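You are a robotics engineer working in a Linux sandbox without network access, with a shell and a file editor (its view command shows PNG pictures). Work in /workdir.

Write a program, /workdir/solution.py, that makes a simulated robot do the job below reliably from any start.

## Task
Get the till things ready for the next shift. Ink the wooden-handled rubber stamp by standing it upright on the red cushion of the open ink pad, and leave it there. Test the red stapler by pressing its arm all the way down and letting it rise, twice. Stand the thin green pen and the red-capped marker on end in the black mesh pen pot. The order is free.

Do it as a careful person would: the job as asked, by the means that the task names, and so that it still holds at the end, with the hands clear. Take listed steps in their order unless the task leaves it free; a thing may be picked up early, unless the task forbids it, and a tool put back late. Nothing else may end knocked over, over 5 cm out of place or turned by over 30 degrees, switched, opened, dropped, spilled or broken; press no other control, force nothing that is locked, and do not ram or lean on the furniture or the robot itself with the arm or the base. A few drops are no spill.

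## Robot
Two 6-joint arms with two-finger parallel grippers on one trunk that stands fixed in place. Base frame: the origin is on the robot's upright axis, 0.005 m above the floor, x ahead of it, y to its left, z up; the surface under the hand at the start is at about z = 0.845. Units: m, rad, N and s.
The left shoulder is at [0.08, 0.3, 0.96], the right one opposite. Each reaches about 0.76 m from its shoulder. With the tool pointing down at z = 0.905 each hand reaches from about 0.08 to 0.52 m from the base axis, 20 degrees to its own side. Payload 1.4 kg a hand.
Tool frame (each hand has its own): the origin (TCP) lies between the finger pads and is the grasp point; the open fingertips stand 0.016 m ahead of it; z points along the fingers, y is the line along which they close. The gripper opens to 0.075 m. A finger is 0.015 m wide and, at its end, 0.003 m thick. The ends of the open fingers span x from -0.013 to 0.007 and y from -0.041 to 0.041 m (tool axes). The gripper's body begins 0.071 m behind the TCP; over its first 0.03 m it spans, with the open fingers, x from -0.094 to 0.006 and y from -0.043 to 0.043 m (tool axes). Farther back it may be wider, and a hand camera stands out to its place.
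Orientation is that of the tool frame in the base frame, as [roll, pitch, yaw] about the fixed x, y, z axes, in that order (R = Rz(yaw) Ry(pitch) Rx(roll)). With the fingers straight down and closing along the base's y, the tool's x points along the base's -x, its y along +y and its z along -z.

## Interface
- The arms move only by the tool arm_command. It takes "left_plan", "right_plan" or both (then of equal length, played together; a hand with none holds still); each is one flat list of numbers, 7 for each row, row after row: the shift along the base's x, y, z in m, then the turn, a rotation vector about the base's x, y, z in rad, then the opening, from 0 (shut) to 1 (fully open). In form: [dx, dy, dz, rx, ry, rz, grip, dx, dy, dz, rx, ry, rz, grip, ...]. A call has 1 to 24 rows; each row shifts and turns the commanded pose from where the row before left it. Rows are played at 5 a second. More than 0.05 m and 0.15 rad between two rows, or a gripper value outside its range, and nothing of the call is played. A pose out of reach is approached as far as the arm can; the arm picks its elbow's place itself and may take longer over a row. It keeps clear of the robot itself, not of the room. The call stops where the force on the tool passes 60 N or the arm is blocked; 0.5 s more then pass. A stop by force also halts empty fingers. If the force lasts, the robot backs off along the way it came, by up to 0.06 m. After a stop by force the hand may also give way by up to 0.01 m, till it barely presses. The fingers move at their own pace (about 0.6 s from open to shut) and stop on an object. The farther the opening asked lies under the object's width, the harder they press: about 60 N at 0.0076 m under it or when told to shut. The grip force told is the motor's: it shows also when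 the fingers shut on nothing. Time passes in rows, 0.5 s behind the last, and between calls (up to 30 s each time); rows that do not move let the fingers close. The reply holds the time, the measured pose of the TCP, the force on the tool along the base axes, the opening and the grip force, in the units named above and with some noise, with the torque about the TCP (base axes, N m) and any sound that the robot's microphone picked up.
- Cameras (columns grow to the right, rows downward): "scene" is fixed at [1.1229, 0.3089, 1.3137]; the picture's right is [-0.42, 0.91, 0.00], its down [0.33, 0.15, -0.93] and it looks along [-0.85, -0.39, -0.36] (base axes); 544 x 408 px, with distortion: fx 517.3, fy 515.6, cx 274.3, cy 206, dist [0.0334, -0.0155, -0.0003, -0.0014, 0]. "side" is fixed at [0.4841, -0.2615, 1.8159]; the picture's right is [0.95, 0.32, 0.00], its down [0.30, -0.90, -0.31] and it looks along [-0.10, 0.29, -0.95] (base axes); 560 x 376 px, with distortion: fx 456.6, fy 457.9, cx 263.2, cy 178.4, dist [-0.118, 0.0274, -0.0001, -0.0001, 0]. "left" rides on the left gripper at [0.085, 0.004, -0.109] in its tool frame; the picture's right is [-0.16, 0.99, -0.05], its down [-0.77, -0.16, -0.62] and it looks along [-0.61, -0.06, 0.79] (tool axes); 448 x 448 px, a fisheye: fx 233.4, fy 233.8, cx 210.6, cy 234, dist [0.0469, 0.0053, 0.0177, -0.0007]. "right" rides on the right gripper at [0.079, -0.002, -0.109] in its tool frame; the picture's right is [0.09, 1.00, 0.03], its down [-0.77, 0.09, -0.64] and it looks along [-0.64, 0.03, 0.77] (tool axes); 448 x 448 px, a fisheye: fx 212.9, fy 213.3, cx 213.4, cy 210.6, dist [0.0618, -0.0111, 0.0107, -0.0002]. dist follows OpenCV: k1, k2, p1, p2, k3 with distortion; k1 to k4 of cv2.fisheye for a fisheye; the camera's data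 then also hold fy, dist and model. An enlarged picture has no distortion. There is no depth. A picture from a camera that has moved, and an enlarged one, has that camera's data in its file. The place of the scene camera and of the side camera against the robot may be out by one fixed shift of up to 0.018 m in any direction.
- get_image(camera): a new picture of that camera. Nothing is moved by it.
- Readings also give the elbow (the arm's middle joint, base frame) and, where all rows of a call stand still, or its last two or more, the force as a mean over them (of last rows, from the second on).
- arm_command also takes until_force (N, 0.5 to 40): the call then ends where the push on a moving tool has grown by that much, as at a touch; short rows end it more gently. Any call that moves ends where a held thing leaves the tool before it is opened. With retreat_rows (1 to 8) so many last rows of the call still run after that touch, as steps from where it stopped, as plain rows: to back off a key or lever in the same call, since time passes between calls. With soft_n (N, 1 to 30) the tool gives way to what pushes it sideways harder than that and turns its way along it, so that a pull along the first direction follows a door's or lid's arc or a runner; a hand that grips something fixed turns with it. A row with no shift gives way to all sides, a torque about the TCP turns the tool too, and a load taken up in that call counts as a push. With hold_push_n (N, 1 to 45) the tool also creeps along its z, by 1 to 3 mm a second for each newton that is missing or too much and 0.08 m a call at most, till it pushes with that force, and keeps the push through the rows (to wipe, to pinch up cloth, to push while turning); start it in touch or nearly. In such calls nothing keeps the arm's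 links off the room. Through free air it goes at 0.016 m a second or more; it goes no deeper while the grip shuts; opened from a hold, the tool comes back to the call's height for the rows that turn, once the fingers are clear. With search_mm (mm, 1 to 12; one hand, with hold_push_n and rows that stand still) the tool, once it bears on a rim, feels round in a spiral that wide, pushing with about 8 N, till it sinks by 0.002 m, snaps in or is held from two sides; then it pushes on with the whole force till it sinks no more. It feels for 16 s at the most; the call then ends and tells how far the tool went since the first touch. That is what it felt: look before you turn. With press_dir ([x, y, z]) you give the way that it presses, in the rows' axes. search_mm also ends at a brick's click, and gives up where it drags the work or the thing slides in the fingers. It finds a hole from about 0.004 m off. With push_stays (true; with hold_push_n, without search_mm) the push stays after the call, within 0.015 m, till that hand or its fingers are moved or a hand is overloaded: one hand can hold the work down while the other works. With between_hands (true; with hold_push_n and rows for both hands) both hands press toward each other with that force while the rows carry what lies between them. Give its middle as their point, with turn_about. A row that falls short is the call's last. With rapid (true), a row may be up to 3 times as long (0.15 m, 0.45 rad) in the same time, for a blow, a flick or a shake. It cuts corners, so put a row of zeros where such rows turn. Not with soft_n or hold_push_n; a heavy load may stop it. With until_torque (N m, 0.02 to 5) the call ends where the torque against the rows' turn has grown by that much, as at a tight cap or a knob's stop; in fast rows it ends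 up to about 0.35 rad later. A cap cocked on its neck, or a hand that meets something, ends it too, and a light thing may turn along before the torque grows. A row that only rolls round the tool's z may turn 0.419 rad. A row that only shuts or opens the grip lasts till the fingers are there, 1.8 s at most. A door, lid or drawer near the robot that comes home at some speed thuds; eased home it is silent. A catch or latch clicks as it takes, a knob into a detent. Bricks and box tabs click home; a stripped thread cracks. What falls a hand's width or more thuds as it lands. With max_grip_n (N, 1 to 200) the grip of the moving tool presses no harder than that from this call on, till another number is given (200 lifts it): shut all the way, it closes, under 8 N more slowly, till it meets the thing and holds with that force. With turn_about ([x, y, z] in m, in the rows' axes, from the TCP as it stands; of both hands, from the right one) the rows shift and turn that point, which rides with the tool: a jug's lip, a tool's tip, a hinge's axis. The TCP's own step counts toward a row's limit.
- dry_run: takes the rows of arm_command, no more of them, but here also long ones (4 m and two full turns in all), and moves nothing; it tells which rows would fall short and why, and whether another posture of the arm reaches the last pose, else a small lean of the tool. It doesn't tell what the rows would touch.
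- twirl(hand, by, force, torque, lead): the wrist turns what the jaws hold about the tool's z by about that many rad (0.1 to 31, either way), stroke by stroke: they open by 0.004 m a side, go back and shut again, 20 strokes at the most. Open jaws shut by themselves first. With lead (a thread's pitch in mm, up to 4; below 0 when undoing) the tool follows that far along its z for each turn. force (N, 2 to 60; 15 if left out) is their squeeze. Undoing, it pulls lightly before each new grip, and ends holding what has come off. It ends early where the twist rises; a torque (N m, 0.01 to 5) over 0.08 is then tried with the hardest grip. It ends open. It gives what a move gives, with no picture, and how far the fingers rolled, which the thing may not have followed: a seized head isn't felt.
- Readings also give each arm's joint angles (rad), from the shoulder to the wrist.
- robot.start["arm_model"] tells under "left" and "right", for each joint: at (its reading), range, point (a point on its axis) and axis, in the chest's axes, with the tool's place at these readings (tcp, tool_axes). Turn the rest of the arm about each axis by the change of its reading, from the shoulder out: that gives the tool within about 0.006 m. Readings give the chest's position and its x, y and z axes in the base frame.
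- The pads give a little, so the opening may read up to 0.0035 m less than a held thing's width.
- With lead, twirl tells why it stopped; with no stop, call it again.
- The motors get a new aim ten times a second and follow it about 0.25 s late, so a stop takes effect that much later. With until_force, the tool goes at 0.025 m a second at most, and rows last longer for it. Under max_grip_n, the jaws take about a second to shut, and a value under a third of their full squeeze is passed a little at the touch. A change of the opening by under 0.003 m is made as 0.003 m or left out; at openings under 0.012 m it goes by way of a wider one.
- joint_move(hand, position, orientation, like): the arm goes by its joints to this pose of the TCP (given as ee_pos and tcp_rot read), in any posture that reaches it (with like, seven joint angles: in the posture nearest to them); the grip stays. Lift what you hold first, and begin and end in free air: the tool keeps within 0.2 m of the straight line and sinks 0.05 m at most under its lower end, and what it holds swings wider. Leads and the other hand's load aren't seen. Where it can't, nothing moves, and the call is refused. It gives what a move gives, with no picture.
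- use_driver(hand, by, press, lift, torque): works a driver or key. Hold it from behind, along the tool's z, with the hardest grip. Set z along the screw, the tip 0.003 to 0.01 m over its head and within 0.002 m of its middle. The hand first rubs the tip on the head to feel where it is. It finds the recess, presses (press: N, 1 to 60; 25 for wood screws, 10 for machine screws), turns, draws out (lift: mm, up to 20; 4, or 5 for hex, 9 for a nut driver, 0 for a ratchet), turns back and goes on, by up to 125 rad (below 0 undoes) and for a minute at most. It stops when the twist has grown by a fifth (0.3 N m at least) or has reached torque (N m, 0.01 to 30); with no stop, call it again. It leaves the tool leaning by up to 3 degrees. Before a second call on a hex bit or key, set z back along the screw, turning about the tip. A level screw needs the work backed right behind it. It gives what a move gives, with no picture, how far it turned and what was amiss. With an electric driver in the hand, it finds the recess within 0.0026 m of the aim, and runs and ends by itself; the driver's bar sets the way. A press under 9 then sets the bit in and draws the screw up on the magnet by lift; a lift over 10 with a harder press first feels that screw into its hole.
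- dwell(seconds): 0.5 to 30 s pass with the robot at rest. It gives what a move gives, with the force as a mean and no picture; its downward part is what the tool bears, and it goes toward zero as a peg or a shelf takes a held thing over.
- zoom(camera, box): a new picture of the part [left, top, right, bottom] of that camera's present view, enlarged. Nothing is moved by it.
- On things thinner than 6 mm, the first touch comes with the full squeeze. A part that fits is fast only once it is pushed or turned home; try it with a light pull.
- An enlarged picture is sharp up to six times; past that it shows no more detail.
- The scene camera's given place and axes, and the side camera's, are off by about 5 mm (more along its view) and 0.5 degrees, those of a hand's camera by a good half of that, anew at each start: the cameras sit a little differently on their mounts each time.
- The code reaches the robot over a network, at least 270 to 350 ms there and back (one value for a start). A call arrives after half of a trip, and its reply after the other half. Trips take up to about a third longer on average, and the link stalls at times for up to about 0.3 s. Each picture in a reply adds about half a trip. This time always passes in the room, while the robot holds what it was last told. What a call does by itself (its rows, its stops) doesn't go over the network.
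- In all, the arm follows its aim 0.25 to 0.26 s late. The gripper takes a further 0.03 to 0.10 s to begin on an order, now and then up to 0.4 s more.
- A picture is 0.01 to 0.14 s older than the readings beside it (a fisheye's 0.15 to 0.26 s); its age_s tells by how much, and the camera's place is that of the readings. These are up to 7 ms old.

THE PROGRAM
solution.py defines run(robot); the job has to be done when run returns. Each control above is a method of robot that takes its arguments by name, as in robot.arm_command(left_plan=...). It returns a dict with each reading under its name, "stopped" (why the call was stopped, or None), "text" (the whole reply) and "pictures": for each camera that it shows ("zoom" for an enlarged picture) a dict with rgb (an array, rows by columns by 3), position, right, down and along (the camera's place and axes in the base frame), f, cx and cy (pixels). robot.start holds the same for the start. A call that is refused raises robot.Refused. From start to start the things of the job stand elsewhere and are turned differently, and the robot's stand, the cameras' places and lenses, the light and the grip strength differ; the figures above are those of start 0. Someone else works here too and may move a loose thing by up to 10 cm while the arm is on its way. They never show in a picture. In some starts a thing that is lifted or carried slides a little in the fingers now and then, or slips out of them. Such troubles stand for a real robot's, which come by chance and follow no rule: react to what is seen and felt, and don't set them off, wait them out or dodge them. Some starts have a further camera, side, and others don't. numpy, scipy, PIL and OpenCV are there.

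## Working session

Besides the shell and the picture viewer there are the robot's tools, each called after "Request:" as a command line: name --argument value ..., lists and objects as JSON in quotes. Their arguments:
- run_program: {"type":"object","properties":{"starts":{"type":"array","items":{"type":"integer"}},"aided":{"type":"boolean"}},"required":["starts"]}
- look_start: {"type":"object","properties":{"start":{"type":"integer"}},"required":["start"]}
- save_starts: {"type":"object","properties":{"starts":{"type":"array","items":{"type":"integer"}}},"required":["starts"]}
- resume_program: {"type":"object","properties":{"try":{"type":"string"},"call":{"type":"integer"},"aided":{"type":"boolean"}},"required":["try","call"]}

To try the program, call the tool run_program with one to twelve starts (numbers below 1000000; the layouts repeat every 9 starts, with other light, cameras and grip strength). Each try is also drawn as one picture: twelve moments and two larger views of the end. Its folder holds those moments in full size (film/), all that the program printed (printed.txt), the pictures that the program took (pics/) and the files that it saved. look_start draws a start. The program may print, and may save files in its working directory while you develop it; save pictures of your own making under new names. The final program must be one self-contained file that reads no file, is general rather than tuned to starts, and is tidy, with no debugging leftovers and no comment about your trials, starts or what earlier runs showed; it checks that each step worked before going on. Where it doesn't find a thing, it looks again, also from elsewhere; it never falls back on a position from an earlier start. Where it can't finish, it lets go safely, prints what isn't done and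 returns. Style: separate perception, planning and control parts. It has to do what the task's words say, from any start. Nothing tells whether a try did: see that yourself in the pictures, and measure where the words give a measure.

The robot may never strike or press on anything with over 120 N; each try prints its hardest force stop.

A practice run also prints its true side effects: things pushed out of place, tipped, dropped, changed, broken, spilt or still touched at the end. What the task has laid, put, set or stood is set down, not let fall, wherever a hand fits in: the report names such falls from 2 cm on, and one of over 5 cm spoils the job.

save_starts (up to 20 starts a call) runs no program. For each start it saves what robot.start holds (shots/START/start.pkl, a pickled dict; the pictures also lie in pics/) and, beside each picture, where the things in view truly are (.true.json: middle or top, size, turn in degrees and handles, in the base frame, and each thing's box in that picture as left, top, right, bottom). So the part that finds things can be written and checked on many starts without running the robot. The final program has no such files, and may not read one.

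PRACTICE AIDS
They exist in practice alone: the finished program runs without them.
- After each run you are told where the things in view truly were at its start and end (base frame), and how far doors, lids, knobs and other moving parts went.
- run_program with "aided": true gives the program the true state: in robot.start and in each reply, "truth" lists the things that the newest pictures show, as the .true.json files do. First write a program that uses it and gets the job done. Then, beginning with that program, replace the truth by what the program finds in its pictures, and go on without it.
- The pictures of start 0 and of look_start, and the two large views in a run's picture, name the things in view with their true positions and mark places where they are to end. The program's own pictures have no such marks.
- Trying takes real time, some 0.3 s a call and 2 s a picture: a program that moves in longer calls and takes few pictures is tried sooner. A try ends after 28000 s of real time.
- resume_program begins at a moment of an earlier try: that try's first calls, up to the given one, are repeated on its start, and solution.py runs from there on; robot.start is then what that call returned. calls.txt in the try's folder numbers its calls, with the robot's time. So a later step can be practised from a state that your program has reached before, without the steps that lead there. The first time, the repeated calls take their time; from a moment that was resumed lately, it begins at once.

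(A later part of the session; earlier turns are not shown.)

```bash
cd /workdir; ls; wc -l src/*.py; ls runs | tail -12; ls dev
```

```text
build.py
dev
pics
runs
shots
solution.py
src
start0
   48 src/a_head.py
  138 src/b_shapes.py
  220 src/c_view.py
   81 src/d_search.py
  204 src/e_belief.py
  210 src/f_eyes.py
  484 src/g_plan.py
  143 src/h_arm.py
  253 src/i_job.py
   72 src/kin.py
 1853 total
013_start13
013_start14
013_start15
013_start16
013_start5
013_start7
014_start13
014_start14
014_start16
014_start17
014_start18
014_start7
base.py
brief.sh
calls.py
common.py
e1.py
e2.py
e3.py
ed.py
inpot.py
lib.py
mont.py
p.py
pics.py
replay.py
selfcol.py
shapes0.py
steps.py
stiff.py
tile.py
trace.py
v
```

```bash
cd /workdir; cat src/i_job.py
```

```text
# ======================================================================================================
# The job
# ======================================================================================================

CHORES = {"stapler": "pressing the stapler twice", "stamp": "standing the stamp on the ink pad",
          "pen": "standing the pen in the pot", "marker": "standing the marker in the pot"}
GOALS = {"stamp": "pad", "pen": "pot", "marker": "pot"}
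WIDTHS = {"stamp": 0.03, "pen": 0.009, "marker": 0.0175}
MOST_TRIES = 10


class Job:
    def __init__(self, robot):
        start = robot.start
        bodies = {side: Body(start, side) for side in SIDES}
        counter = np.mean([start[side + "_ee_pos"][2] for side in SIDES]) - 0.038
        self.belief = Belief(list(start["pictures"]), counter, {side: bodies[side].wrist_axes for side in SIDES})
        self.arms = {side: Arm(robot, side, bodies[side], self.belief) for side in SIDES}
        self.eyes, self.planner = Eyes(robot, self.belief, self.arms), Planner(self.belief, self.arms)
        self.troubles = (Setback, robot.Refused)
        self.tries = dict.fromkeys(CHORES, 0)
        self.presses = 0

    # ---- getting about and looking

    def travel(self, side, pos, rot):
        arm = self.arms[side]
        if arm.is_at(pos, rot, 0.012):
            return
        postures = self.planner.path(side, pos, rot)
        if postures is None:
            raise Setback(f"no clear way for the {side} hand")
        arm.follow(postures, 0.7 if self.belief.load(side) else 1.0)
        if not arm.is_at(pos, rot, 0.04):
            raise Setback(f"the {side} hand did not arrive")

    def rise(self, side, height, back=0.0):
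        pos, rot = self.belief.hand(side)
        self.arms[side].move(*self.planner.near(side, pos + height * UP - back * rot[:, 2], rot), tolerance=0.01)

    def stand_back(self, side, station=PARKED):
        self.travel(side, *self.planner.station(side, *station))
        if self.arms[side].opening < FULL_GAP:
            self.arms[side].grip(FULL_GAP)

    def survey(self):
        """Looks over the whole counter, from further lookouts while something is not found."""
        missing = list(JOB_THINGS)
        for stations in ((NEAR_LOOKOUT, NEAR_LOOKOUT), (PARKED, FAR_LOOKOUT), (FAR_LOOKOUT, PARKED)):
            for side, station in sorted(zip(SIDES, stations), key=lambda pair: self.arms[pair[0]].pos[2]):
                self.stand_back(side, station)
            views = self.eyes.overview()
            missing = [name for name in missing if not self.eyes.locate(name, views)]
            for side in SIDES:
                self.stand_back(side)
            if not missing:
                break
        for name in missing:
            self.belief.forget(name)
        self.planner.note_footprints()

    def recheck(self, side, name):
        """Looks at a thing again from where the hand is.  Tells whether it is still about where it was."""
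        before = self.belief.thing(name)
        view = self.eyes.glance(side, name)
        for other in [name, *view.misses]:
            seen = self.eyes.confirm(other, [view, *self.eyes.close_ups(other)])
            if not (seen or self.eyes.find(other, self.eyes.overview(other))) and other == name:
                raise Setback(f"the {name} is out of sight")
        TRACE("recheck", name, before.distance(self.belief.thing(name)))
        return before.distance(self.belief.thing(name)) < 0.012

    def approach(self, plan, name, heights):
        """Comes down over a thing in stages, with a look at each."""
        arm = self.arms[plan.side]
        for height in heights:
            pos, rot = plan.grasp.on(self.belief.thing(name))
            if height < HOVER:
                arm.move(pos + height * UP, rot)
            else:
                self.travel(plan.side, *self.planner.near(plan.side, pos + height * UP, rot))
            if not self.recheck(plan.side, name):
                raise Mishap(f"the {name} is no longer where it was")
            if arm.opening != plan.grasp.gap:
                arm.grip(plan.grasp.gap)

    # ---- the stapler

    def test_stapler(self, plan):
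        self.approach(plan, "stapler", (0.09, HOVER, 0.015))
        arm = self.arms[plan.side]
        while self.presses < 2:
            stapler = self.belief.thing("stapler")
            short = arm.touch(*plan.grasp.on(stapler), -UP, -0.005)
            TRACE("stapler touched", short)
            if short > 0.012:
                raise Setback("the fingers met something over the stapler")
            if not arm.press(STAPLER_TRAVEL * stapler.size):
                raise Setback("the stapler's arm did not go all the way down")
            self.presses += 1
            if not self.recheck(plan.side, "stapler"):
                raise Setback("the stapler's arm has not come back to where it was")
        self.rise(plan.side, HOVER)

    # ---- picking up and setting down

    def pick(self, plan, name):
        side, arm, lying = plan.side, self.arms[plan.side], is_lying(self.belief.thing(name))
        self.approach(plan, name, (0.09, HOVER, 0.024))
        short = arm.touch(*plan.grasp.on(self.belief.thing(name)), -UP, 0.01 if lying else -0.0015)
        TRACE("down at grasp", name, short)
        if short > 0.007:
            raise Setback(f"the fingers met something over the {name}")
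        if not self.recheck(side, name):
            raise Setback(f"the {name} has shifted")
        thing = self.belief.thing(name)
        arm.grip(0)
        TRACE("gripped", name, arm.gap)
        if not -0.006 < arm.gap - WIDTHS[name] * thing.size < 0.005:
            arm.grip(plan.grasp.gap)
            raise Setback(f"the fingers missed the {name}")
        self.eyes.note_grasp(side, thing)
        self.rise(side, 0.028)

    def check_load(self, side, name):
        """Feels whether a thing is still in the fingers, and looks how it sits there.  Tells whether it showed."""
        if self.arms[side].gap < 0.4 * WIDTHS[name]:
            raise Mishap(f"the {name} has slipped from the fingers")
        seen = self.eyes.confirm(name, [self.eyes.glance(side), *self.eyes.close_ups(name)])
        TRACE("load", name, seen, self.arms[side].gap, self.planner.present_grasp(side, name).pos)
        return seen

    def carry(self, plan, name):
        """Takes the held thing to just over where it is to go; gives that place and the grasp."""
        side, arm = plan.side, self.arms[plan.side]
        for _ in range(7):
            if not self.check_load(side, name):
                raise Setback(f"the {name} does not show in the fingers")
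            grasp = self.planner.present_grasp(side, name)
            place = self.planner.placement(plan, name, grasp)
            if place is None:
                raise Mishap(f"the {name} cannot be put in its place as it is held")
            pos, rot = grasp.on(place)
            over = pos + place.lift, rot
            if arm.is_at(*over, 0.016):
                arm.move(*over)
                return place, grasp
            far_from_pot = name in PENS and not plan.stopovers and not arm.is_at(*over, 0.14, 0.7)
            self.travel(side, *(self.planner.gate(side, *over) if far_from_pot else over))
            if not (plan.stopovers or far_from_pot):
                self.recheck(side, GOALS[name])
        raise Setback(f"the {name} did not come to rest over its place")

    def set_down(self, plan, name):
        """Carries the held thing to its place, and lets go once it is felt and seen to be there."""
        side, arm = plan.side, self.arms[plan.side]
        for _ in range(3):
            place, grasp = self.carry(plan, name)
            pos, rot = grasp.on(place)
            short = arm.touch(pos, rot, -unit(place.lift), place.beyond)
            self.check_load(side, name)
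            miss = np.linalg.norm(self.belief.thing(name).pos - place.pos)
            TRACE("down at place", name, short, miss)
            if miss < (0.013 if name == "stamp" else 0.02) and (plan.stopovers or self.recheck(side, GOALS[name])):
                return self.let_go(side, name)
            arm.move(pos + place.lift, rot, tolerance=0.005)
        raise Setback(f"the {name} does not go down in its place")

    def let_go(self, side, name):
        arm, thing, grasp = self.arms[side], self.belief.thing(name), self.planner.present_grasp(side, name)
        arm.grip(arm.gap + 0.007)
        self.eyes.note_release(thing)
        arm.grip(grasp.release_gap)
        self.rise(side, 0.035, back=0.025)

    def put_back(self, side, name):
        """Sets a held thing down on a free part of the counter, going by touch."""
        grasp = self.planner.present_grasp(side, name)
        place = self.planner.placement(Plan(0, side, grasp, self.planner.refuges(side, name)), name, grasp)
        if place:
            pos, rot = grasp.on(place)
            self.travel(side, pos + place.lift, rot)
        self.arms[side].touch(*self.belief.hand(side), -UP, 0.15)
        self.let_go(side, name)

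    def free_hands(self):
        """Sets down what a hand still holds, and lifts both hands off whatever they are at."""
        for side, arm in self.arms.items():
            name = self.belief.load(side)
            if name and arm.gap > 0.4 * WIDTHS[name]:
                self.put_back(side, name)
            elif name:
                self.belief.forget(name)
                arm.grip(0.015)
            if self.belief.hand(side)[0][2] < self.belief.counter + 0.1:
                self.rise(side, 0.05)

    # ---- the whole

    def is_done(self, name):
        if name == "stapler":
            return self.presses >= 2
        if not self.belief.knows(name, GOALS[name]):
            return False
        thing, goal = self.belief.thing(name), self.belief.thing(GOALS[name])
        return on_cushion(thing, goal) if name == "stamp" else in_pot(thing, goal)

    def take_stock(self):
        """Frees and withdraws the hands, and sees how things stand.  Tells whether that worked."""
        for _ in range(4):
            try:
                self.free_hands()
                self.survey()
                return True
            except self.troubles as trouble:
                print(f"Setback in standing back: {trouble}")
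        return False

    def attempt(self, name):
        """Takes a chore one step further, or learns that the plan for it does not work."""
        plan = None
        try:
            for needed in (name, GOALS.get(name, name)):
                if not self.belief.knows(needed):
                    raise Setback(f"the {needed} is not to be seen")
            plan = self.planner.press() if name == "stapler" else self.planner.fetch(name)
            if plan is None:
                raise Setback(f"no hand gets at the {name}")
            TRACE("plan", name, plan.cost, plan.side, plan.grasp.pos, plan.grasp.cost, plan.stopovers and "stopover")
            if name == "stapler":
                self.test_stapler(plan)
            else:
                self.pick(plan, name)
                self.set_down(plan, name)
        except self.troubles as trouble:
            print(f"Setback in {CHORES[name]}: {trouble}")
            if plan and not isinstance(trouble, Mishap):
                self.planner.failed[name].append(plan)
        self.tries[name] += 1 if plan else 4

    def run(self):
        while self.take_stock():
            left = [name for name in CHORES if not self.is_done(name) and self.tries[name] < MOST_TRIES]
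            if not left:
                break
            self.attempt(min(left, key=lambda name: self.tries[name] // 4))
        undone = [words for name, words in CHORES.items() if not self.is_done(name)]
        print("Not done: " + "; ".join(undone) + "." if undone else "All done.")


def run(robot):
    Job(robot).run()
```

```bash
cd /workdir; cat src/a_head.py src/h_arm.py
```

```text
"""Gets the till things ready: inks the stamp, tests the stapler, stands pen and marker in the pot.

Perception fits outline models of the things to the pictures and keeps one joint estimate of the
things, the counter and the errors of the cameras and arms.  Planning searches grasps, placements and
paths against an arm model.  Control plays them and feels for contact.  The job ties these together
and checks each step.
"""
import itertools
from dataclasses import dataclass, replace
from functools import cached_property

import cv2
import numpy as np
from scipy.spatial.transform import Rotation as Rot

UP = np.array([0.0, 0.0, 1.0])
FLAT = np.array([1.0, 1.0, 0.0])
DEG = np.pi / 180
SIDES = ("left", "right")


def unit(v):
    v = np.asarray(v, float)
    return v / np.maximum(np.linalg.norm(v, axis=-1, keepdims=True), 1e-12)


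def turn(vector):
    return Rot.from_rotvec(vector).as_matrix()


def turn_between(first, second):
    """Rotation vector, in base axes, that takes orientation `first` to `second`."""
    return Rot.from_matrix(second @ first.T).as_rotvec()


def frame_along(axis):
    """An orientation whose x is `axis` and whose y is level."""
    side = unit(np.cross(UP, axis) + [0, 1e-9, 0])
    return np.stack([axis, side, np.cross(axis, side)], -1)


def ramp(x, zero, one):
    return np.clip((np.asarray(x) - zero) / (one - zero), 0.0, 1.0)


def wrap(angle, period=2 * np.pi):
    return (angle + period / 2) % period - period / 2


# ======================================================================================================
# Control
# ======================================================================================================

ROWS = 24
ROW_SHIFT, ROW_TURN = 0.03, 0.11
FEEL_STEP = 0.005
PRESS_STEP = 5.0    # N


class Setback(Exception):
    """A step did not go as planned."""


class Mishap(Setback):
    """A setback that is no fault of the plan."""


class Arm:
    """Moves one arm.  The poses that it is given are true ones, as far as the belief knows its errors."""

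    def __init__(self, robot, side, body, belief):
        self.robot, self.side, self.body, self.belief = robot, side, body, belief
        self.joints = np.array(robot.start[side + "_joint angles"])[body.real]
        self.opening = FULL_GAP
        self.pos, self.rot = body.tcp, body.tool
        self.lead = np.zeros(6)     # by how much the command has run ahead of the tool since that last moved freely
        self.read(robot.start)

    def read(self, reply):
        side = self.side
        joints = np.array(reply[side + "_joint angles"])[self.body.real]
        self.belief.fade(side + " sag", np.exp(-np.linalg.norm(joints - self.joints) / 1.5), ARM_SAG)
        self.joints, self.gap, self.force = joints, reply[side + "_finger_gap"], reply[side + "_wrist_force"]
        pos, rot = np.array(reply[side + "_ee_pos"]), Rot.from_euler("xyz", reply[side + "_tcp_rot"]).as_matrix()
        self.lead -= np.append(pos - self.pos, turn_between(self.rot, rot))
        self.belief.readings[side] = self.pos, self.rot = pos, rot

    def play(self, steps, **options):
        """Plays rows of shift and turn."""
        rows = [[*step, self.opening / FULL_GAP] for step in steps]
        self.lead += np.sum(steps, axis=0)
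        for first in range(0, len(rows), ROWS):
            plan = {self.side + "_plan": [float(value) for row in rows[first:first + ROWS] for value in row]}
            reply = self.robot.arm_command(**plan, **options)
            self.read(reply)
            if reply["stopped"]:
                raise (Mishap if "held thing" in reply["stopped"] else Setback)(reply["stopped"])

    def grip(self, opening, force=40):
        self.opening = min(opening, FULL_GAP)
        self.play([np.zeros(6)] * 2, max_grip_n=force)

    def follow(self, postures, pace):
        """Goes from posture to posture, evenly in all joints."""
        pos, rot = self.body.forward(np.vstack([np.linspace(a, b, 300) for a, b in zip(postures, postures[1:])]))
        shifts = np.linalg.norm(np.diff(pos, axis=0), axis=1)
        turns = Rot.from_matrix(rot[1:] @ np.swapaxes(rot[:-1], 1, 2)).magnitude()
        run = np.append(0, np.cumsum(np.maximum(shifts / ROW_SHIFT, turns / ROW_TURN)))
        speeds = np.ones(int(run[-1] / pace) + 3)
        speeds[[0, -1]] = 0.35
        stations = np.searchsorted(run, run[-1] * np.cumsum(speeds) / speeds.sum()).clip(0, len(run) - 1)
        poses = [(self.pos, self.rot), *zip(pos[stations], rot[stations])]
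        self.play([[*(b[0] - a[0]), *turn_between(a[1], b[1])] for a, b in zip(poses, poses[1:])])

    def shift(self, way, twist=(0, 0, 0), stride=0.012):
        count = 1 + int(max(np.linalg.norm(way) / stride, np.linalg.norm(twist) / ROW_TURN))
        self.play([np.append(way, twist) / count] * count)

    def error(self, pos, rot):
        """The shift and the turn that are left to a pose."""
        pos, rot = self.belief.as_read(self.side, pos, rot)
        return pos - self.pos, turn_between(self.rot, rot)

    def is_at(self, pos, rot, distance, angle=None):
        way, twist = self.error(pos, rot)
        return np.linalg.norm(way) < distance and np.linalg.norm(twist) < (angle or 0.008 + 8 * distance)

    def move(self, pos, rot, tolerance=0.002):
        """Goes straight to a pose in free air, and makes up for what the soft joints fall short."""
        for _ in range(4):
            if not self.is_at(pos, rot, tolerance):
                self.shift(*self.error(pos, rot))

    def push(self, pos, rot, force):
        """Winds the joints up so that the tool, stopped at a pose as read, pushes with that force and not askew."""
        pos, rot = self.body.forward(self.body.aim(pos, rot, force))
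        self.shift(pos - self.pos - self.lead[:3], turn_between(self.rot, rot) - self.lead[3:])

    def touch(self, pos, rot, way, beyond):
        """Goes along `way` to a pose and at most that far past it, till the tool stops following.

        Gives how far short of the pose it ends.  The joints stick for some millimetres even in free air, so
        only a halt over several steps counts as a touch.
        """
        self.lead[:] = 0
        halted_at, lag = self.pos, 0.0
        for _ in range(50):
            error, twist = self.error(pos, rot)
            left = error @ way
            aside = error - left * way
            if lag > (0.019 if left > 0.002 else 0.014):
                self.shift(-self.lead[:3], -self.lead[3:])
                return left
            if lag:
                give = (self.body.forward(self.body.aim(self.pos, self.rot, way))[0] - self.pos) @ way
                lag += FEEL_STEP
                self.push(self.pos + aside, turn(twist) @ self.rot, way * (self.lead[:3] @ way + FEEL_STEP) / give)
            elif left < -beyond:
                return left
            else:
                lag = np.clip(left - 0.004, FEEL_STEP, 0.014)
                steer = 0.7 * (np.linalg.norm(aside) > 0.0015 or np.linalg.norm(twist) > 0.02)
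                self.shift(lag * way + steer * aside, steer * twist, stride=0.008)
            TRACE("step", left * 1000, lag * 1000, (self.pos - halted_at) @ way * 1000, aside * 1000, self.force)
            if (self.pos - halted_at) @ way > 0.001 + 0.12 * lag:
                self.lead[:] = 0
                halted_at, lag = self.pos, 0.0
        raise Setback("the arm does not follow")

    def press(self, travel):
        """Pushes down what the tool touches till it has given about `travel` and gives no more, then lifts off.

        Tells whether it got there.
        """
        start, rot, depths = self.pos, self.rot, [0.0]

        def bottomed(count):
            return (len(depths) > count and 0.8 * travel < depths[-1 - count] < 2.5 * travel
                    and abs(depths[-1] - depths[-1 - count]) < 0.00035 * PRESS_STEP * count)

        try:
            while not bottomed(2) and len(depths) < 16 and np.linalg.norm(self.force) < HARDEST_PUSH:
                self.push(start - depths[-1] * UP, rot, -len(depths) * PRESS_STEP * UP)
                depths.append(start[2] - self.pos[2])
                TRACE("press", PRESS_STEP * (len(depths) - 1), (self.pos - start) * 1000, self.force)
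                if np.linalg.norm((self.pos - start) * FLAT) > 0.022:
                    return False
            return bottomed(1)
        finally:
            self.push(start + 0.016 * UP, rot, 0 * UP)
            self.move(*self.belief.as_true(self.side, start + 0.014 * UP, rot), tolerance=0.004)
```

```bash
cd /workdir; cat src/g_plan.py
```

```text
# ======================================================================================================
# Planning: the arm and the room
# ======================================================================================================

FULL_GAP, FINGERTIP = 0.075, 0.016
FINGER = np.array([(1, 2, 12, 4), (-6, 2, 4, 5), (0, 3, -6, 6), (-16, 3, -8, 6), (-1, 6, -24, 8), (-30, 5, -28, 8),
                   (-5, 11, -52, 13), (-55, 8, -50, 12), (-80, 8, -56, 12)]) / 1000
PALM = np.array([(x, y, -84, 18) for x in (-10, -44, -78) for y in (-48, -16, 16, 48)]) / 1000
WRIST = np.array([(-44, 0, -120, 34), (-44, 0, -166, 42), (-44, 0, -205, 42)]) / 1000
JOINT_STIFFNESS = np.array([80, 80, 80, 10, 10, 10])    # N m per rad


def tool_rot(heading, pitch):
    """The tool pointing down, then swung outward by `pitch` and turned to `heading`."""
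    return turn(heading * UP) @ turn([0, -pitch, 0]) @ np.diag([-1.0, 1.0, -1.0])


class Body:
    """Model of one arm: a base yaw, three parallel pitches, a wrist yaw and a roll, and its hand."""

    def __init__(self, start, side):
        model = start["arm_model"][side]
        chest, axes = np.array(start["chest position"]), np.array(start["chest axes"])
        self.real = [i for i, axis in enumerate(model["axis"]) if np.linalg.norm(axis) > 0.5]
        self.at, self.range = np.array(model["at"])[self.real], np.array(model["range"])[self.real]
        self.point = p = np.array(model["point"])[self.real] @ axes + chest
        self.axis = a = unit(np.array(model["axis"])[self.real] @ axes)
        self.tcp = np.array(model["tcp"]) @ axes + chest
        self.tool = Rot.from_matrix((np.array(model["tool_axes"]) @ axes).T).as_matrix()
        wrist = p[5] + a[5] * ((p[4] - p[5]) @ a[5])
        self.wrist_in_tool = self.tool.T @ (wrist - self.tcp)
        self.base = p[0] * FLAT
        self.shoulder = np.linalg.norm((p[1] - p[0])[:2]), p[1][2]
        self.lengths = [np.linalg.norm(b - c) for b, c in ((p[2], p[1]), (p[3], p[2]), (wrist, p[3]))]
        sway_axis = np.cross(wrist - p[3], np.cross(UP, wrist - self.base))
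        self.sign = np.sign([a[0][2], 1, 1, 1, a[4] @ sway_axis, a[5] @ self.tool[:, 2]])
        self.offset = self.at - self.sign * self.angles(self.tcp, self.tool)[0]
        lens = start["pictures"][side]
        self.camera = self.tool.T @ (lens["position"] - 0.011 * np.array(lens["along"]) - self.tcp)

    def angles(self, pos, rot):
        """Geometric joint angles for tool poses, and how far the arm is from its full stretch."""
        wrist = pos + rot @ self.wrist_in_tool - self.base
        yaw = np.arctan2(wrist[..., 1], wrist[..., 0])
        c, s = np.cos(yaw)[..., None], np.sin(yaw)[..., None]
        out, left = c * rot[..., 0, :] + s * rot[..., 1, :], c * rot[..., 1, :] - s * rot[..., 0, :]
        pitch = np.arctan2(out[..., 2], -rot[..., 2, 2])
        sway, roll = np.arcsin(np.clip(left[..., 2], -1, 1)), np.arctan2(left[..., 0], left[..., 1])
        upper, fore, neck = self.lengths
        r = np.hypot(wrist[..., 0], wrist[..., 1]) - neck * np.sin(pitch) - self.shoulder[0]
        z = wrist[..., 2] + neck * np.cos(pitch) - self.shoulder[1]
        span = np.hypot(r, z)
        bend = np.arccos(np.clip((span ** 2 - upper ** 2 - fore ** 2) / (2 * upper * fore), -1, 1))
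        lean = np.arctan2(r, z) - np.arctan2(fore * np.sin(bend), upper + fore * np.cos(bend))
        return np.stack([yaw, lean, bend, -pitch - lean - bend, sway, roll], -1), upper + fore - span

    def inverse(self, pos, rot):
        """Joint readings for tool poses, and their margin (about rad) to the nearest limit."""
        angles, slack = self.angles(pos, rot)
        joints = self.offset + self.sign * angles
        return joints, np.minimum(self.margin(joints), 12 * slack)

    def margin(self, joints):
        return np.minimum(joints - self.range[:, 0], self.range[:, 1] - joints).min(-1)

    def chain(self, joints):
        """The rigid motion (turn, shift) of each link from the model's posture."""
        rot, shift, motions = np.eye(3), np.zeros(3), []
        for point, axis, angle in zip(self.point, self.axis, np.moveaxis(joints - self.at, -1, 0)):
            step = turn(np.multiply.outer(angle, axis))
            shift = shift + (rot @ (point - step @ point)[..., None])[..., 0]
            rot = rot @ step
            motions.append((rot, shift))
        return motions

    def forward(self, joints):
        rot, shift = self.chain(joints)[-1]
        return rot @ self.tcp + shift, rot @ self.tool

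    def aim(self, pos, rot, force):
        """The joint aims at which the soft joints, held at a tool pose, push with just that force."""
        joints = self.inverse(pos, rot)[0]
        torques = [(link @ axis) @ np.cross(pos - link @ point - shift, force)
                   for (link, shift), point, axis in zip(self.chain(joints), self.point, self.axis)]
        return joints + torques / JOINT_STIFFNESS

    def wrist_axes(self, pos, rot):
        pitch = unit(np.cross(UP, pos + rot @ self.wrist_in_tool - self.base))
        return np.stack([pitch, unit(np.cross(pitch, rot[..., 2])), rot[..., 2]], -1)

    def pieces(self, gap):
        """The hand as groups of balls (x, y, z, radius) in the tool frame: fingers, palm, wrist, camera."""
        finger = FINGER + [0, gap / 2, 0, 0]
        stalk = np.linspace([-0.01, 0, -0.12, 0.008], [*self.camera, 0.008], 6)
        return [finger, finger * [1, -1, 1, 1], PALM, WRIST, np.vstack([stalk, [*self.camera, 0.017]])]

    def links(self, joints):
        """Upper arm, forearm and wrist as pairs of balls in the base frame."""
        places = [rot @ point + shift for (rot, shift), point in zip(self.chain(joints), self.point)]
        return [np.array([[*places[k], 0.05], [*places[k + 1], 0.05]]) for k in (1, 2, 3)]


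def thing_balls(thing):
    """A thing that is carried, as balls in the base frame."""
    if thing.name == "stamp":
        balls = [(x, y, 0.009, 0.01) for x in (-0.022, 0, 0.022) for y in (-0.007, 0.007)] + [(0, 0, 0.035, 0.01)]
    else:
        half, radius = thing.shape.points[:, 0].max(), thing.shape.rest
        balls = [(x, 0, 0, radius) for x in np.linspace(radius - half, half - radius, 12)]
    balls = np.array(balls)
    return np.column_stack([thing.place(balls[:, :3]), balls[:, 3] * thing.size])


def outside(corners, points):
    """How far points lie outside the convex hull of `corners`, seen from above."""
    hull = cv2.convexHull(np.float32(corners)[:, :2].copy())[:, 0]
    normals = unit((np.roll(hull, -1, axis=0) - hull)[:, ::-1] * [1, -1])
    return (points[..., :2] @ normals.T - (hull * normals).sum(1)).max(-1)


class Room:
    """What an arm has to keep clear of."""

    def __init__(self, counter, things, seen_area, other_hand):
        self.counter, self.things, self.seen_area, self.other_hand = counter, things, seen_area, other_hand

    def to_things(self, points):
        """Distance from points to the nearest thing; the pot counts as a tube."""
        nearest = np.full(points.shape[:-1], 1.0)
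        for thing in self.things:
            local = (points - thing.pos) @ thing.rot / thing.size
            for middle, half, corner in thing.shape.bulk:
                beyond = np.abs(local - middle) - half + [corner, corner, 0]
                level = (np.linalg.norm(np.maximum(beyond[..., :2], 0), axis=-1)
                         + np.minimum(beyond[..., :2].max(-1), 0) - corner)
                level = np.abs(level + 0.0015) - 0.0015 if thing.name == "pot" else level
                distance = (np.hypot(np.maximum(level, 0), np.maximum(beyond[..., 2], 0))
                            + np.minimum(np.maximum(level, beyond[..., 2]), 0))
                nearest = np.minimum(nearest, distance * thing.size)
        for *middle, radius in self.other_hand:
            nearest = np.minimum(nearest, np.linalg.norm(points - middle, axis=-1) - radius)
        return nearest

    def clearances(self, pos, rot, balls):
        """For balls fixed to the tool: room to the things, room to the counter, and depth in unknown ground."""
        points = pos[:, None] + balls[:, :3] @ np.swapaxes(rot, -1, -2)
        height = points[..., 2] - balls[:, 3] - self.counter
        unknown = np.minimum(outside(self.seen_area, points) + balls[:, 3] - 0.04, 0.11 - height)
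        return self.to_things(points) - balls[:, 3], height, np.maximum(unknown, 0)


def shortfall(have, wanted):
    return np.maximum(1 - have / wanted, 0) ** 2


# ======================================================================================================
# Planning: grasps, placements and paths
# ======================================================================================================

HOVER = 0.04                    # height of the tool over a grasp, before and after it
KNOB_HEIGHT = 0.06
STAPLER_PRESS = np.array([-0.053, 0, 0.056])
STAPLER_TRAVEL = 0.018
HARDEST_PUSH = 52.0
# Where an idle hand waits and where it looks from: degrees inward of straight ahead, and reach.
PARKED, NEAR_LOOKOUT, FAR_LOOKOUT = (-4, 0.32), (20, 0.34), (38, 0.41)


@dataclass
class Grasp:
    """A tool pose in a thing's frame."""
    pos: np.ndarray
    rot: np.ndarray
    gap: float = FULL_GAP
    cost: float = 0.0

    @property
    def release_gap(self):
        return self.gap - 0.008

    def on(self, where):
        """The tool's pose for one pose of the thing, or for many."""
        return where.pos + where.rot @ self.pos, where.rot @ self.rot


@dataclass
class Places:
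    """Poses to set a thing down in."""
    pos: np.ndarray
    rot: np.ndarray
    lift: np.ndarray        # the way up from there
    beyond: np.ndarray      # how much lower the hand may feel for the ground
    cost: np.ndarray

    def __getitem__(self, index):
        return Places(*(column[index] for column in vars(self).values()))

    @staticmethod
    def of(rows):
        return Places(*map(np.array, zip(*rows)))


@dataclass
class Plan:
    cost: float
    side: str
    grasp: Grasp
    stopovers: Places = None    # where the thing may be laid down for a better grasp; None: straight to its goal


def working_gap(thing):
    """How far the fingers open to take a thing."""
    return FULL_GAP if thing.name == "stamp" else 2 * thing.shape.rest + 0.024


def lying_grasps(thing, to_stand):
    """Grasps across a lying thing, with the fingertips on the counter: near an end to stand it up, else any."""
    skews, banks = [0], (0, -8, 8) if to_stand else (0, -8, 8, -16, 16)
    if thing.name == "stamp":
        axis, offsets, height = UP, [KNOB_HEIGHT], 0.015
    else:
        axis, height = np.eye(3)[0], thing.shape.rest * thing.size
        offsets, skews = ((-0.044, 0.044), skews) if to_stand else ((-0.035, 0, 0.035), (0, -25, 25))
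    grasps, (tip_x, _, tip_z, tip_radius) = [], FINGER[0]
    for way, skew, bank, tilt in itertools.product((1, -1), skews, banks, range(-35, 31, 5)):
        ahead = way * turn(skew * DEG * UP) @ unit(thing.rot @ axis * FLAT)
        upright = np.stack([ahead, np.cross(ahead, UP), -UP], 1)
        rot = thing.rot.T @ turn(bank * DEG * ahead) @ upright @ turn([0, tilt * DEG, 0])
        pos = thing.rot.T @ UP * (tip_radius - height) - rot @ [tip_x, 0, tip_z]
        cost = (bank / 10) ** 2 + 0.1 * abs(skew) + 0.25 * (tilt / 30) ** 2
        grasps += [Grasp(pos + offset * thing.size * axis, rot, working_gap(thing), cost) for offset in offsets]
    return grasps


def standing_grasps(stamp):
    """Grasps across the knob of the standing stamp."""
    grasps = []
    for heading, pitch, roll in itertools.product(range(0, 360, 10), range(10, 76, 5), (0, -20, 20)):
        rot = tool_rot(heading * DEG, pitch * DEG) @ turn(roll * DEG * UP)
        grasps.append(Grasp(KNOB_HEIGHT * stamp.size * UP - rot @ [-0.004, 0, 0], rot, FULL_GAP, 0.04 * abs(roll)))
    return grasps


def cushion_places(pad):
    return Places.of((pad.place(CUSHION), turn(pad.yaw * UP + (half + off) * DEG * UP), 0.022 * UP, 0.01, abs(off) / 16)
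                     for half in (0, 180) for off in (0, -6, 6, -12, 12))


def pot_places(pen, pot, down, room):
    """Poses of a pen in the pot with its end `down` (1 or -1 along its x) on the floor."""
    half, radius = pen.shape.points[:, 0].max() * pen.size, pen.shape.rest * pen.size
    steps = np.arange(-0.027, 0.028, 0.003)
    feet = pot.pos + [(x, y, POT_FLOOR) for x in steps for y in steps if np.hypot(x, y) < 0.029]
    rows = []
    for lean, bearing in [(0, 0)] + list(itertools.product((7, 14, 20), range(0, 360, 45))):
        axis = turn(bearing * DEG * UP) @ turn([0, lean * DEG, 0]) @ UP
        free = room.to_things(feet[:, None] + np.linspace(0.005, 0.13, 14)[:, None] * axis).min(1) - radius
        foot, cost = feet[free.argmax()], 0.02 * lean + 2.5 * shortfall(free.max(), 0.022)
        rows += [(foot + (half + short) * axis, turn(spin * DEG * axis) @ frame_along(-down * axis),
                  axis * (POT_RIM * pot.size + 0.02 - short) / axis[2], 0.006 - short, cost + 120 * short)
                 for spin in range(0, 360, 12) for short in (0, 0.008)]
    return Places.of(rows)


class Planner:
    def __init__(self, belief, arms):
        self.belief, self.arms = belief, arms
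        self.footprints = np.zeros((0, 3))      # where things were seen to rest: that much is surely counter
        self.failed = {name: [] for name in SHAPES}
        self.random = np.random.default_rng(0)

    def note_footprints(self):
        points = np.vstack([self.footprints] + [thing.place(thing.shape.points) for thing in self.belief.things()])
        if len(points):
            self.footprints = points[cv2.convexHull(np.float32(points[:, :2]), returnPoints=False)[:, 0]]

    def room(self, side, *but):
        other = self.arms[SIDES[side == "left"]]
        pos, rot = self.belief.hand(other.side)
        hand = [(-0.02, 0, -0.04, 0.07), (-0.044, 0, -0.11, 0.1), (-0.044, 0, -0.2, 0.1), (*other.body.camera, 0.04)]
        balls = [(*(pos + rot @ point), radius) for *point, radius in hand]
        seen = np.vstack([self.footprints, *(0.7 * arm.body.base for arm in self.arms.values()), [0.3, 0, 0]])
        return Room(self.belief.counter, self.belief.things(*but), seen, balls)

    def joints(self, side, pos, rot):
        return self.arms[side].body.inverse(*self.belief.as_read(side, pos, rot))

    def pose_costs(self, side, pos, rot, lift, gap, room):
        """Cost of working at each of many tool poses and of coming straight down to it; inf if impossible."""
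        costs = np.full(len(pos), np.inf)
        able = np.flatnonzero(self.arms[side].body.inverse(pos, rot)[1] > -0.25)
        if not len(able):
            return costs
        lift = np.broadcast_to(lift, pos.shape)
        margin = np.min([self.joints(side, pos[able] + k * lift[able], rot[able])[1] for k in (0, 1)], 0)
        able, margin = able[margin > 0.03], margin[margin > 0.03]
        balls = np.vstack(self.arms[side].body.pieces(gap))
        tips = balls[:, 2] > -0.015
        to_things, height, unknown = room.clearances(pos[able], rot[able], balls)
        free = np.minimum(to_things + 0.006 * tips, np.where(tips, 1, height + 0.004)).min(1)
        costs[able] = np.where(free > 0.009, 2 * shortfall(margin, 0.2) + 4 * shortfall(free, 0.03)
                               + 12 * unknown.max(1), np.inf)
        return costs

    def grasp_costs(self, side, thing, grasps, room):
        pos, rot = map(np.array, zip(*(grasp.on(thing) for grasp in grasps)))
        costs = [grasp.cost + self.grudge(side, thing.name, grasp) for grasp in grasps]
        return self.pose_costs(side, pos, rot, HOVER * UP, grasps[0].gap, room) + costs

    def grudge(self, side, name, grasp):
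        """Extra cost of a grasp that is like some which have failed."""
        return sum(0.4 + np.exp(-np.sum((grasp.rot - plan.grasp.rot) ** 2) / 0.1)
                   for plan in self.failed[name] if plan.side == side)

    def place_costs(self, side, grasp, places, room):
        return self.pose_costs(side, *grasp.on(places), places.lift, grasp.release_gap, room) + places.cost

    def goals(self, thing, room):
        """A function that gives the poses in which the thing may end when held by a certain grasp."""
        if thing.name == "stamp":
            places = cushion_places(self.belief.thing("pad"))
            return lambda grasp: places
        ends = {down: pot_places(thing, self.belief.thing("pot"), down, room) for down in (1, -1)}
        return lambda grasp: ends[-1 if (grasp.pos + 0.01 * grasp.rot[:, 2])[0] > 0 else 1]

    def free_spots(self, thing, room, rest):
        """Free places on the counter for a thing that is tilted as in orientation `rest`."""
        low, high = self.footprints.min(0), self.footprints.max(0)
        height = room.counter + max(-(thing.shape.points @ rest[2]).min(), 0) * thing.size
        grid = np.array([(x, y, height) for x in np.arange(low[0], high[0], 0.02)
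                         for y in np.arange(low[1], high[1], 0.02)])
        grid = grid[outside(self.footprints, grid) < 0]
        rots = turn(np.arange(0, 360, 15)[:, None] * DEG * UP) @ rest
        pos, rots = np.repeat(grid, len(rots), 0), np.tile(rots, (len(grid), 1, 1))
        balls = thing_balls(replace(thing, pos=np.zeros(3), rot=np.eye(3)))
        points = pos[:, None] + balls[:, :3] @ np.swapaxes(rots, 1, 2)
        free = (room.to_things(points) - balls[:, 3]).min(1)
        cost = 2 * np.linalg.norm(pos - thing.pos, axis=1) + shortfall(free, 0.04)
        good = (free > 0.018) & (outside(self.footprints, points).max(1) < 0.025)
        return Places(pos, rots, np.tile(0.025 * UP, (len(pos), 1)), np.full(len(pos), 0.01), cost)[good]

    def refuges(self, side, name):
        """Places on the counter for a held thing that cannot go to its goal; the flatter it lies, the better."""
        thing, room = self.belief.thing(name), self.room(side, name)
        if name == "stamp":
            rests = [(turn([angle * DEG, 0, 0]), abs(angle) / 30) for angle in (0, -90, 90)]
        else:
            rests = [(turn([0, angle * DEG, 0]), abs(angle) / 6) for angle in range(-60, 61, 20)]
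        spots = [(self.free_spots(thing, room, rest), cost) for rest, cost in rests]
        columns = zip(*(vars(replace(places, cost=places.cost + cost)).values() for places, cost in spots))
        return Places(*map(np.concatenate, columns))

    def fetch(self, name):
        """The best way to pick a thing up: for its goal at once, or for a stopover from which that is easier."""
        thing, plans = self.belief.thing(name), []
        rooms = {side: self.room(side, name) for side in SIDES}
        grasps = lying_grasps(thing, True) if is_lying(thing) else standing_grasps(thing)
        goals = {side: self.goals(thing, rooms[side]) for side in SIDES}

        def to_goal(side, grasp):
            return self.place_costs(side, grasp, goals[side](grasp), rooms[side]).min()

        for side in SIDES:
            plans += [Plan(cost + to_goal(side, grasp), side, grasp) for grasp, cost
                      in zip(grasps, self.grasp_costs(side, thing, grasps, rooms[side])) if cost < np.inf]
        detour = 1.5
        if min((plan.cost for plan in plans), default=np.inf) > detour:
            spots = self.free_spots(thing, rooms["right"], thing.rot if name == "stamp" and is_lying(thing) else np.eye(3))
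            onward = np.full(len(spots.cost), np.inf)
            for side, grasp in itertools.product(SIDES, grasps):
                rest = grasp.cost + to_goal(side, grasp) if grasp.cost < 0.35 else np.inf
                if rest < np.inf:
                    again = self.pose_costs(side, *grasp.on(spots), HOVER * UP, grasp.gap, rooms[side])
                    onward = np.minimum(onward, rest + again)
            best = np.argsort(onward + spots.cost)[:400]
            spots = replace(spots[best], cost=(onward + spots.cost)[best])
            grasps = lying_grasps(thing, False) if is_lying(thing) else grasps
            for side in SIDES:
                costs = self.grasp_costs(side, thing, grasps, rooms[side])
                for k in np.argsort(costs)[:min(np.isfinite(costs).sum(), 80)]:
                    rest = self.place_costs(side, grasps[k], spots, rooms[side]).min(initial=np.inf)
                    plans.append(Plan(detour + costs[k] + rest, side, grasps[k], spots))
        return min((plan for plan in plans if plan.cost < np.inf), key=lambda plan: plan.cost, default=None)

    def placement(self, plan, name, grasp):
        """The best pose to set a thing down in, as it now sits in the hand."""
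        side, room = plan.side, self.room(plan.side, name)
        places = plan.stopovers or self.goals(self.belief.thing(name), room)(grasp)
        swing = Rot.from_matrix(grasp.on(places)[1] @ self.belief.hand(side)[1].T).magnitude()
        costs = self.place_costs(side, grasp, places, room) + 0.3 * np.minimum(swing, 0.5)
        return places[costs.argmin()] if costs.min() < np.inf else None

    def press(self):
        """The best way to put the shut fingertips on the front of the stapler's arm."""
        stapler, plans = self.belief.thing("stapler"), []
        for side in SIDES:
            body, grasps = self.arms[side].body, []
            out = stapler.place(STAPLER_PRESS) - body.base
            for pitch, roll in itertools.product(range(0, 41, 4), range(-90, 91, 15)):
                rot = tool_rot(np.arctan2(out[1], out[0]), pitch * DEG) @ turn(roll * DEG * UP)
                rot = stapler.rot.T @ rot
                cost = ((pitch - 10) / 20) ** 2 + 0.3 * (roll / 90) ** 2
                grasps.append(Grasp(STAPLER_PRESS * stapler.size - rot @ [0.002, 0, FINGERTIP], rot, 0.0, cost))
            pos, rot = map(np.array, zip(*(grasp.on(stapler) for grasp in grasps)))
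            costs = self.pose_costs(side, pos - 0.02 * UP, rot, (HOVER + 0.02) * UP, 0.0, self.room(side, "stapler"))
            for k in np.flatnonzero(costs < np.inf):
                deepest = self.belief.as_read(side, pos[k] - 0.03 * UP, rot[k])
                margin = body.margin(body.aim(*deepest, -HARDEST_PUSH * UP))
                cost = costs[k] + grasps[k].cost + 2 * shortfall(margin, 0.1) + self.grudge(side, "stapler", grasps[k])
                plans.append(Plan(cost, side, grasps[k]))
        return min(plans, key=lambda plan: plan.cost, default=None)

    def station(self, side, inward, reach):
        """A tool pose high over the counter, from which the hand's camera overlooks it."""
        base = self.arms[side].body.base
        heading = -np.sign(base[1]) * inward * DEG
        pos = base + [reach * np.cos(heading), reach * np.sin(heading), self.belief.counter + 0.23]
        return pos, tool_rot(heading, 38 * DEG)

    def near(self, side, pos, rot):
        """A tool pose at that place, swung outward or inward only as far as the arm needs."""
        swings = np.array(sorted(range(-60, 61, 2), key=abs)) * DEG
        rots = turn(np.outer(swings, self.arms[side].body.wrist_axes(pos, rot)[:, 0])) @ rot
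        return pos, rots[np.minimum(self.joints(side, pos, rots)[1], 0.03).argmax()]

    def gate(self, side, pos, rot):
        """Where a pen is brought upright, short of a tool pose over the pot: if it falls here, it stays in reach."""
        return self.near(side, pos - 0.1 * unit((pos - self.arms[side].body.base) * FLAT), rot)

    def present_grasp(self, side, name):
        thing, (pos, rot) = self.belief.thing(name), self.belief.hand(side)
        return Grasp((pos - thing.pos) @ thing.rot, thing.rot.T @ rot, working_gap(thing))

    def path(self, side, pos, rot):
        """Postures that lead clear of everything from the present one to a tool pose, or None."""
        body, rate = self.arms[side].body, self.path_rating(side)
        first, (last, margin) = body.inverse(*self.belief.readings[side])[0], self.joints(side, pos, rot)
        if margin < -0.06:
            return None

        def option(vias):
            corners = np.vstack([first, np.clip([*vias, last], body.range[:, 0] + 0.02, body.range[:, 1] - 0.02)])
            return (*rate(corners), corners)

        def over(pose, heights):
            return [self.joints(side, *self.near(side, pose[0] + height * UP, pose[1]))[0] for height in heights]

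        ups, downs = over(self.belief.hand(side), (0.02, 0.06, 0.11, 0.17)), over((pos, rot), (0, 0.03, 0.08, 0.14))
        cost, lack, corners = min(map(option, [(), *itertools.product(ups, downs)]), key=lambda rated: rated[0])
        for width in np.geomspace(0.3, 0.04, 150 * (len(corners) > 2 or lack > 0)):
            vias = corners[1:-1] if len(corners) > 2 else np.linspace(first, last, 4)[1:-1]
            tried = option(vias + width * self.random.normal(size=vias.shape) * (self.random.random(vias.shape) < 0.4))
            if tried[0] < cost:
                cost, lack, corners = tried
        TRACE("path", side, cost, lack, len(corners))
        return corners if lack < 0.004 else None

    def path_rating(self, side):
        """A function that gives the cost of a path through some postures, and by how much it lacks room."""
        arm, name = self.arms[side], self.belief.load(side)
        room, balls = self.room(side, name), np.vstack(arm.body.pieces(arm.gap))
        if name:
            load, (hand_pos, hand_rot) = thing_balls(self.belief.thing(name)), self.belief.hand(side)
            load[:, :3] = (load[:, :3] - hand_pos) @ hand_rot
            balls = np.vstack([balls, load])

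        def rate(corners):
            legs = np.linalg.norm(np.diff(corners, axis=0) * [1, 1, 0.8, 0.6, 0.5, 0.3], axis=1)
            postures = np.vstack([np.linspace(*corners[k:k + 2], 2 + int(leg / 0.03)) for k, leg in enumerate(legs)])
            pos, rot = self.belief.as_true(side, *arm.body.forward(postures))
            to_things, height, unknown = room.clearances(pos, rot, balls)
            free = np.minimum(to_things, height + 0.012).min(1)
            tight = 8 * shortfall(free, 0.035) + 30 * unknown.max(1)
            if name:    # The load may swing down in the fingers, and should not fall far.
                levers = load[:, :3] @ np.swapaxes(rot, 1, 2)
                lengths = np.linalg.norm(levers, axis=-1, keepdims=True)
                swung = np.concatenate([lengths * unit(levers - k * lengths * UP) for k in (0.7, 2.5)], 1)
                tight += 8 * shortfall(room.to_things(pos[:, None] + swung).min(1), 0.04)
                tight += 8 * height[:, -len(load):].mean(1)
            lack = max(min(0.012, free[0], free[-1]) - 0.002 - free.min(), 0)
            return legs.sum() * (1 + tight.mean()) + 1000 * lack, lack

        return rate
```

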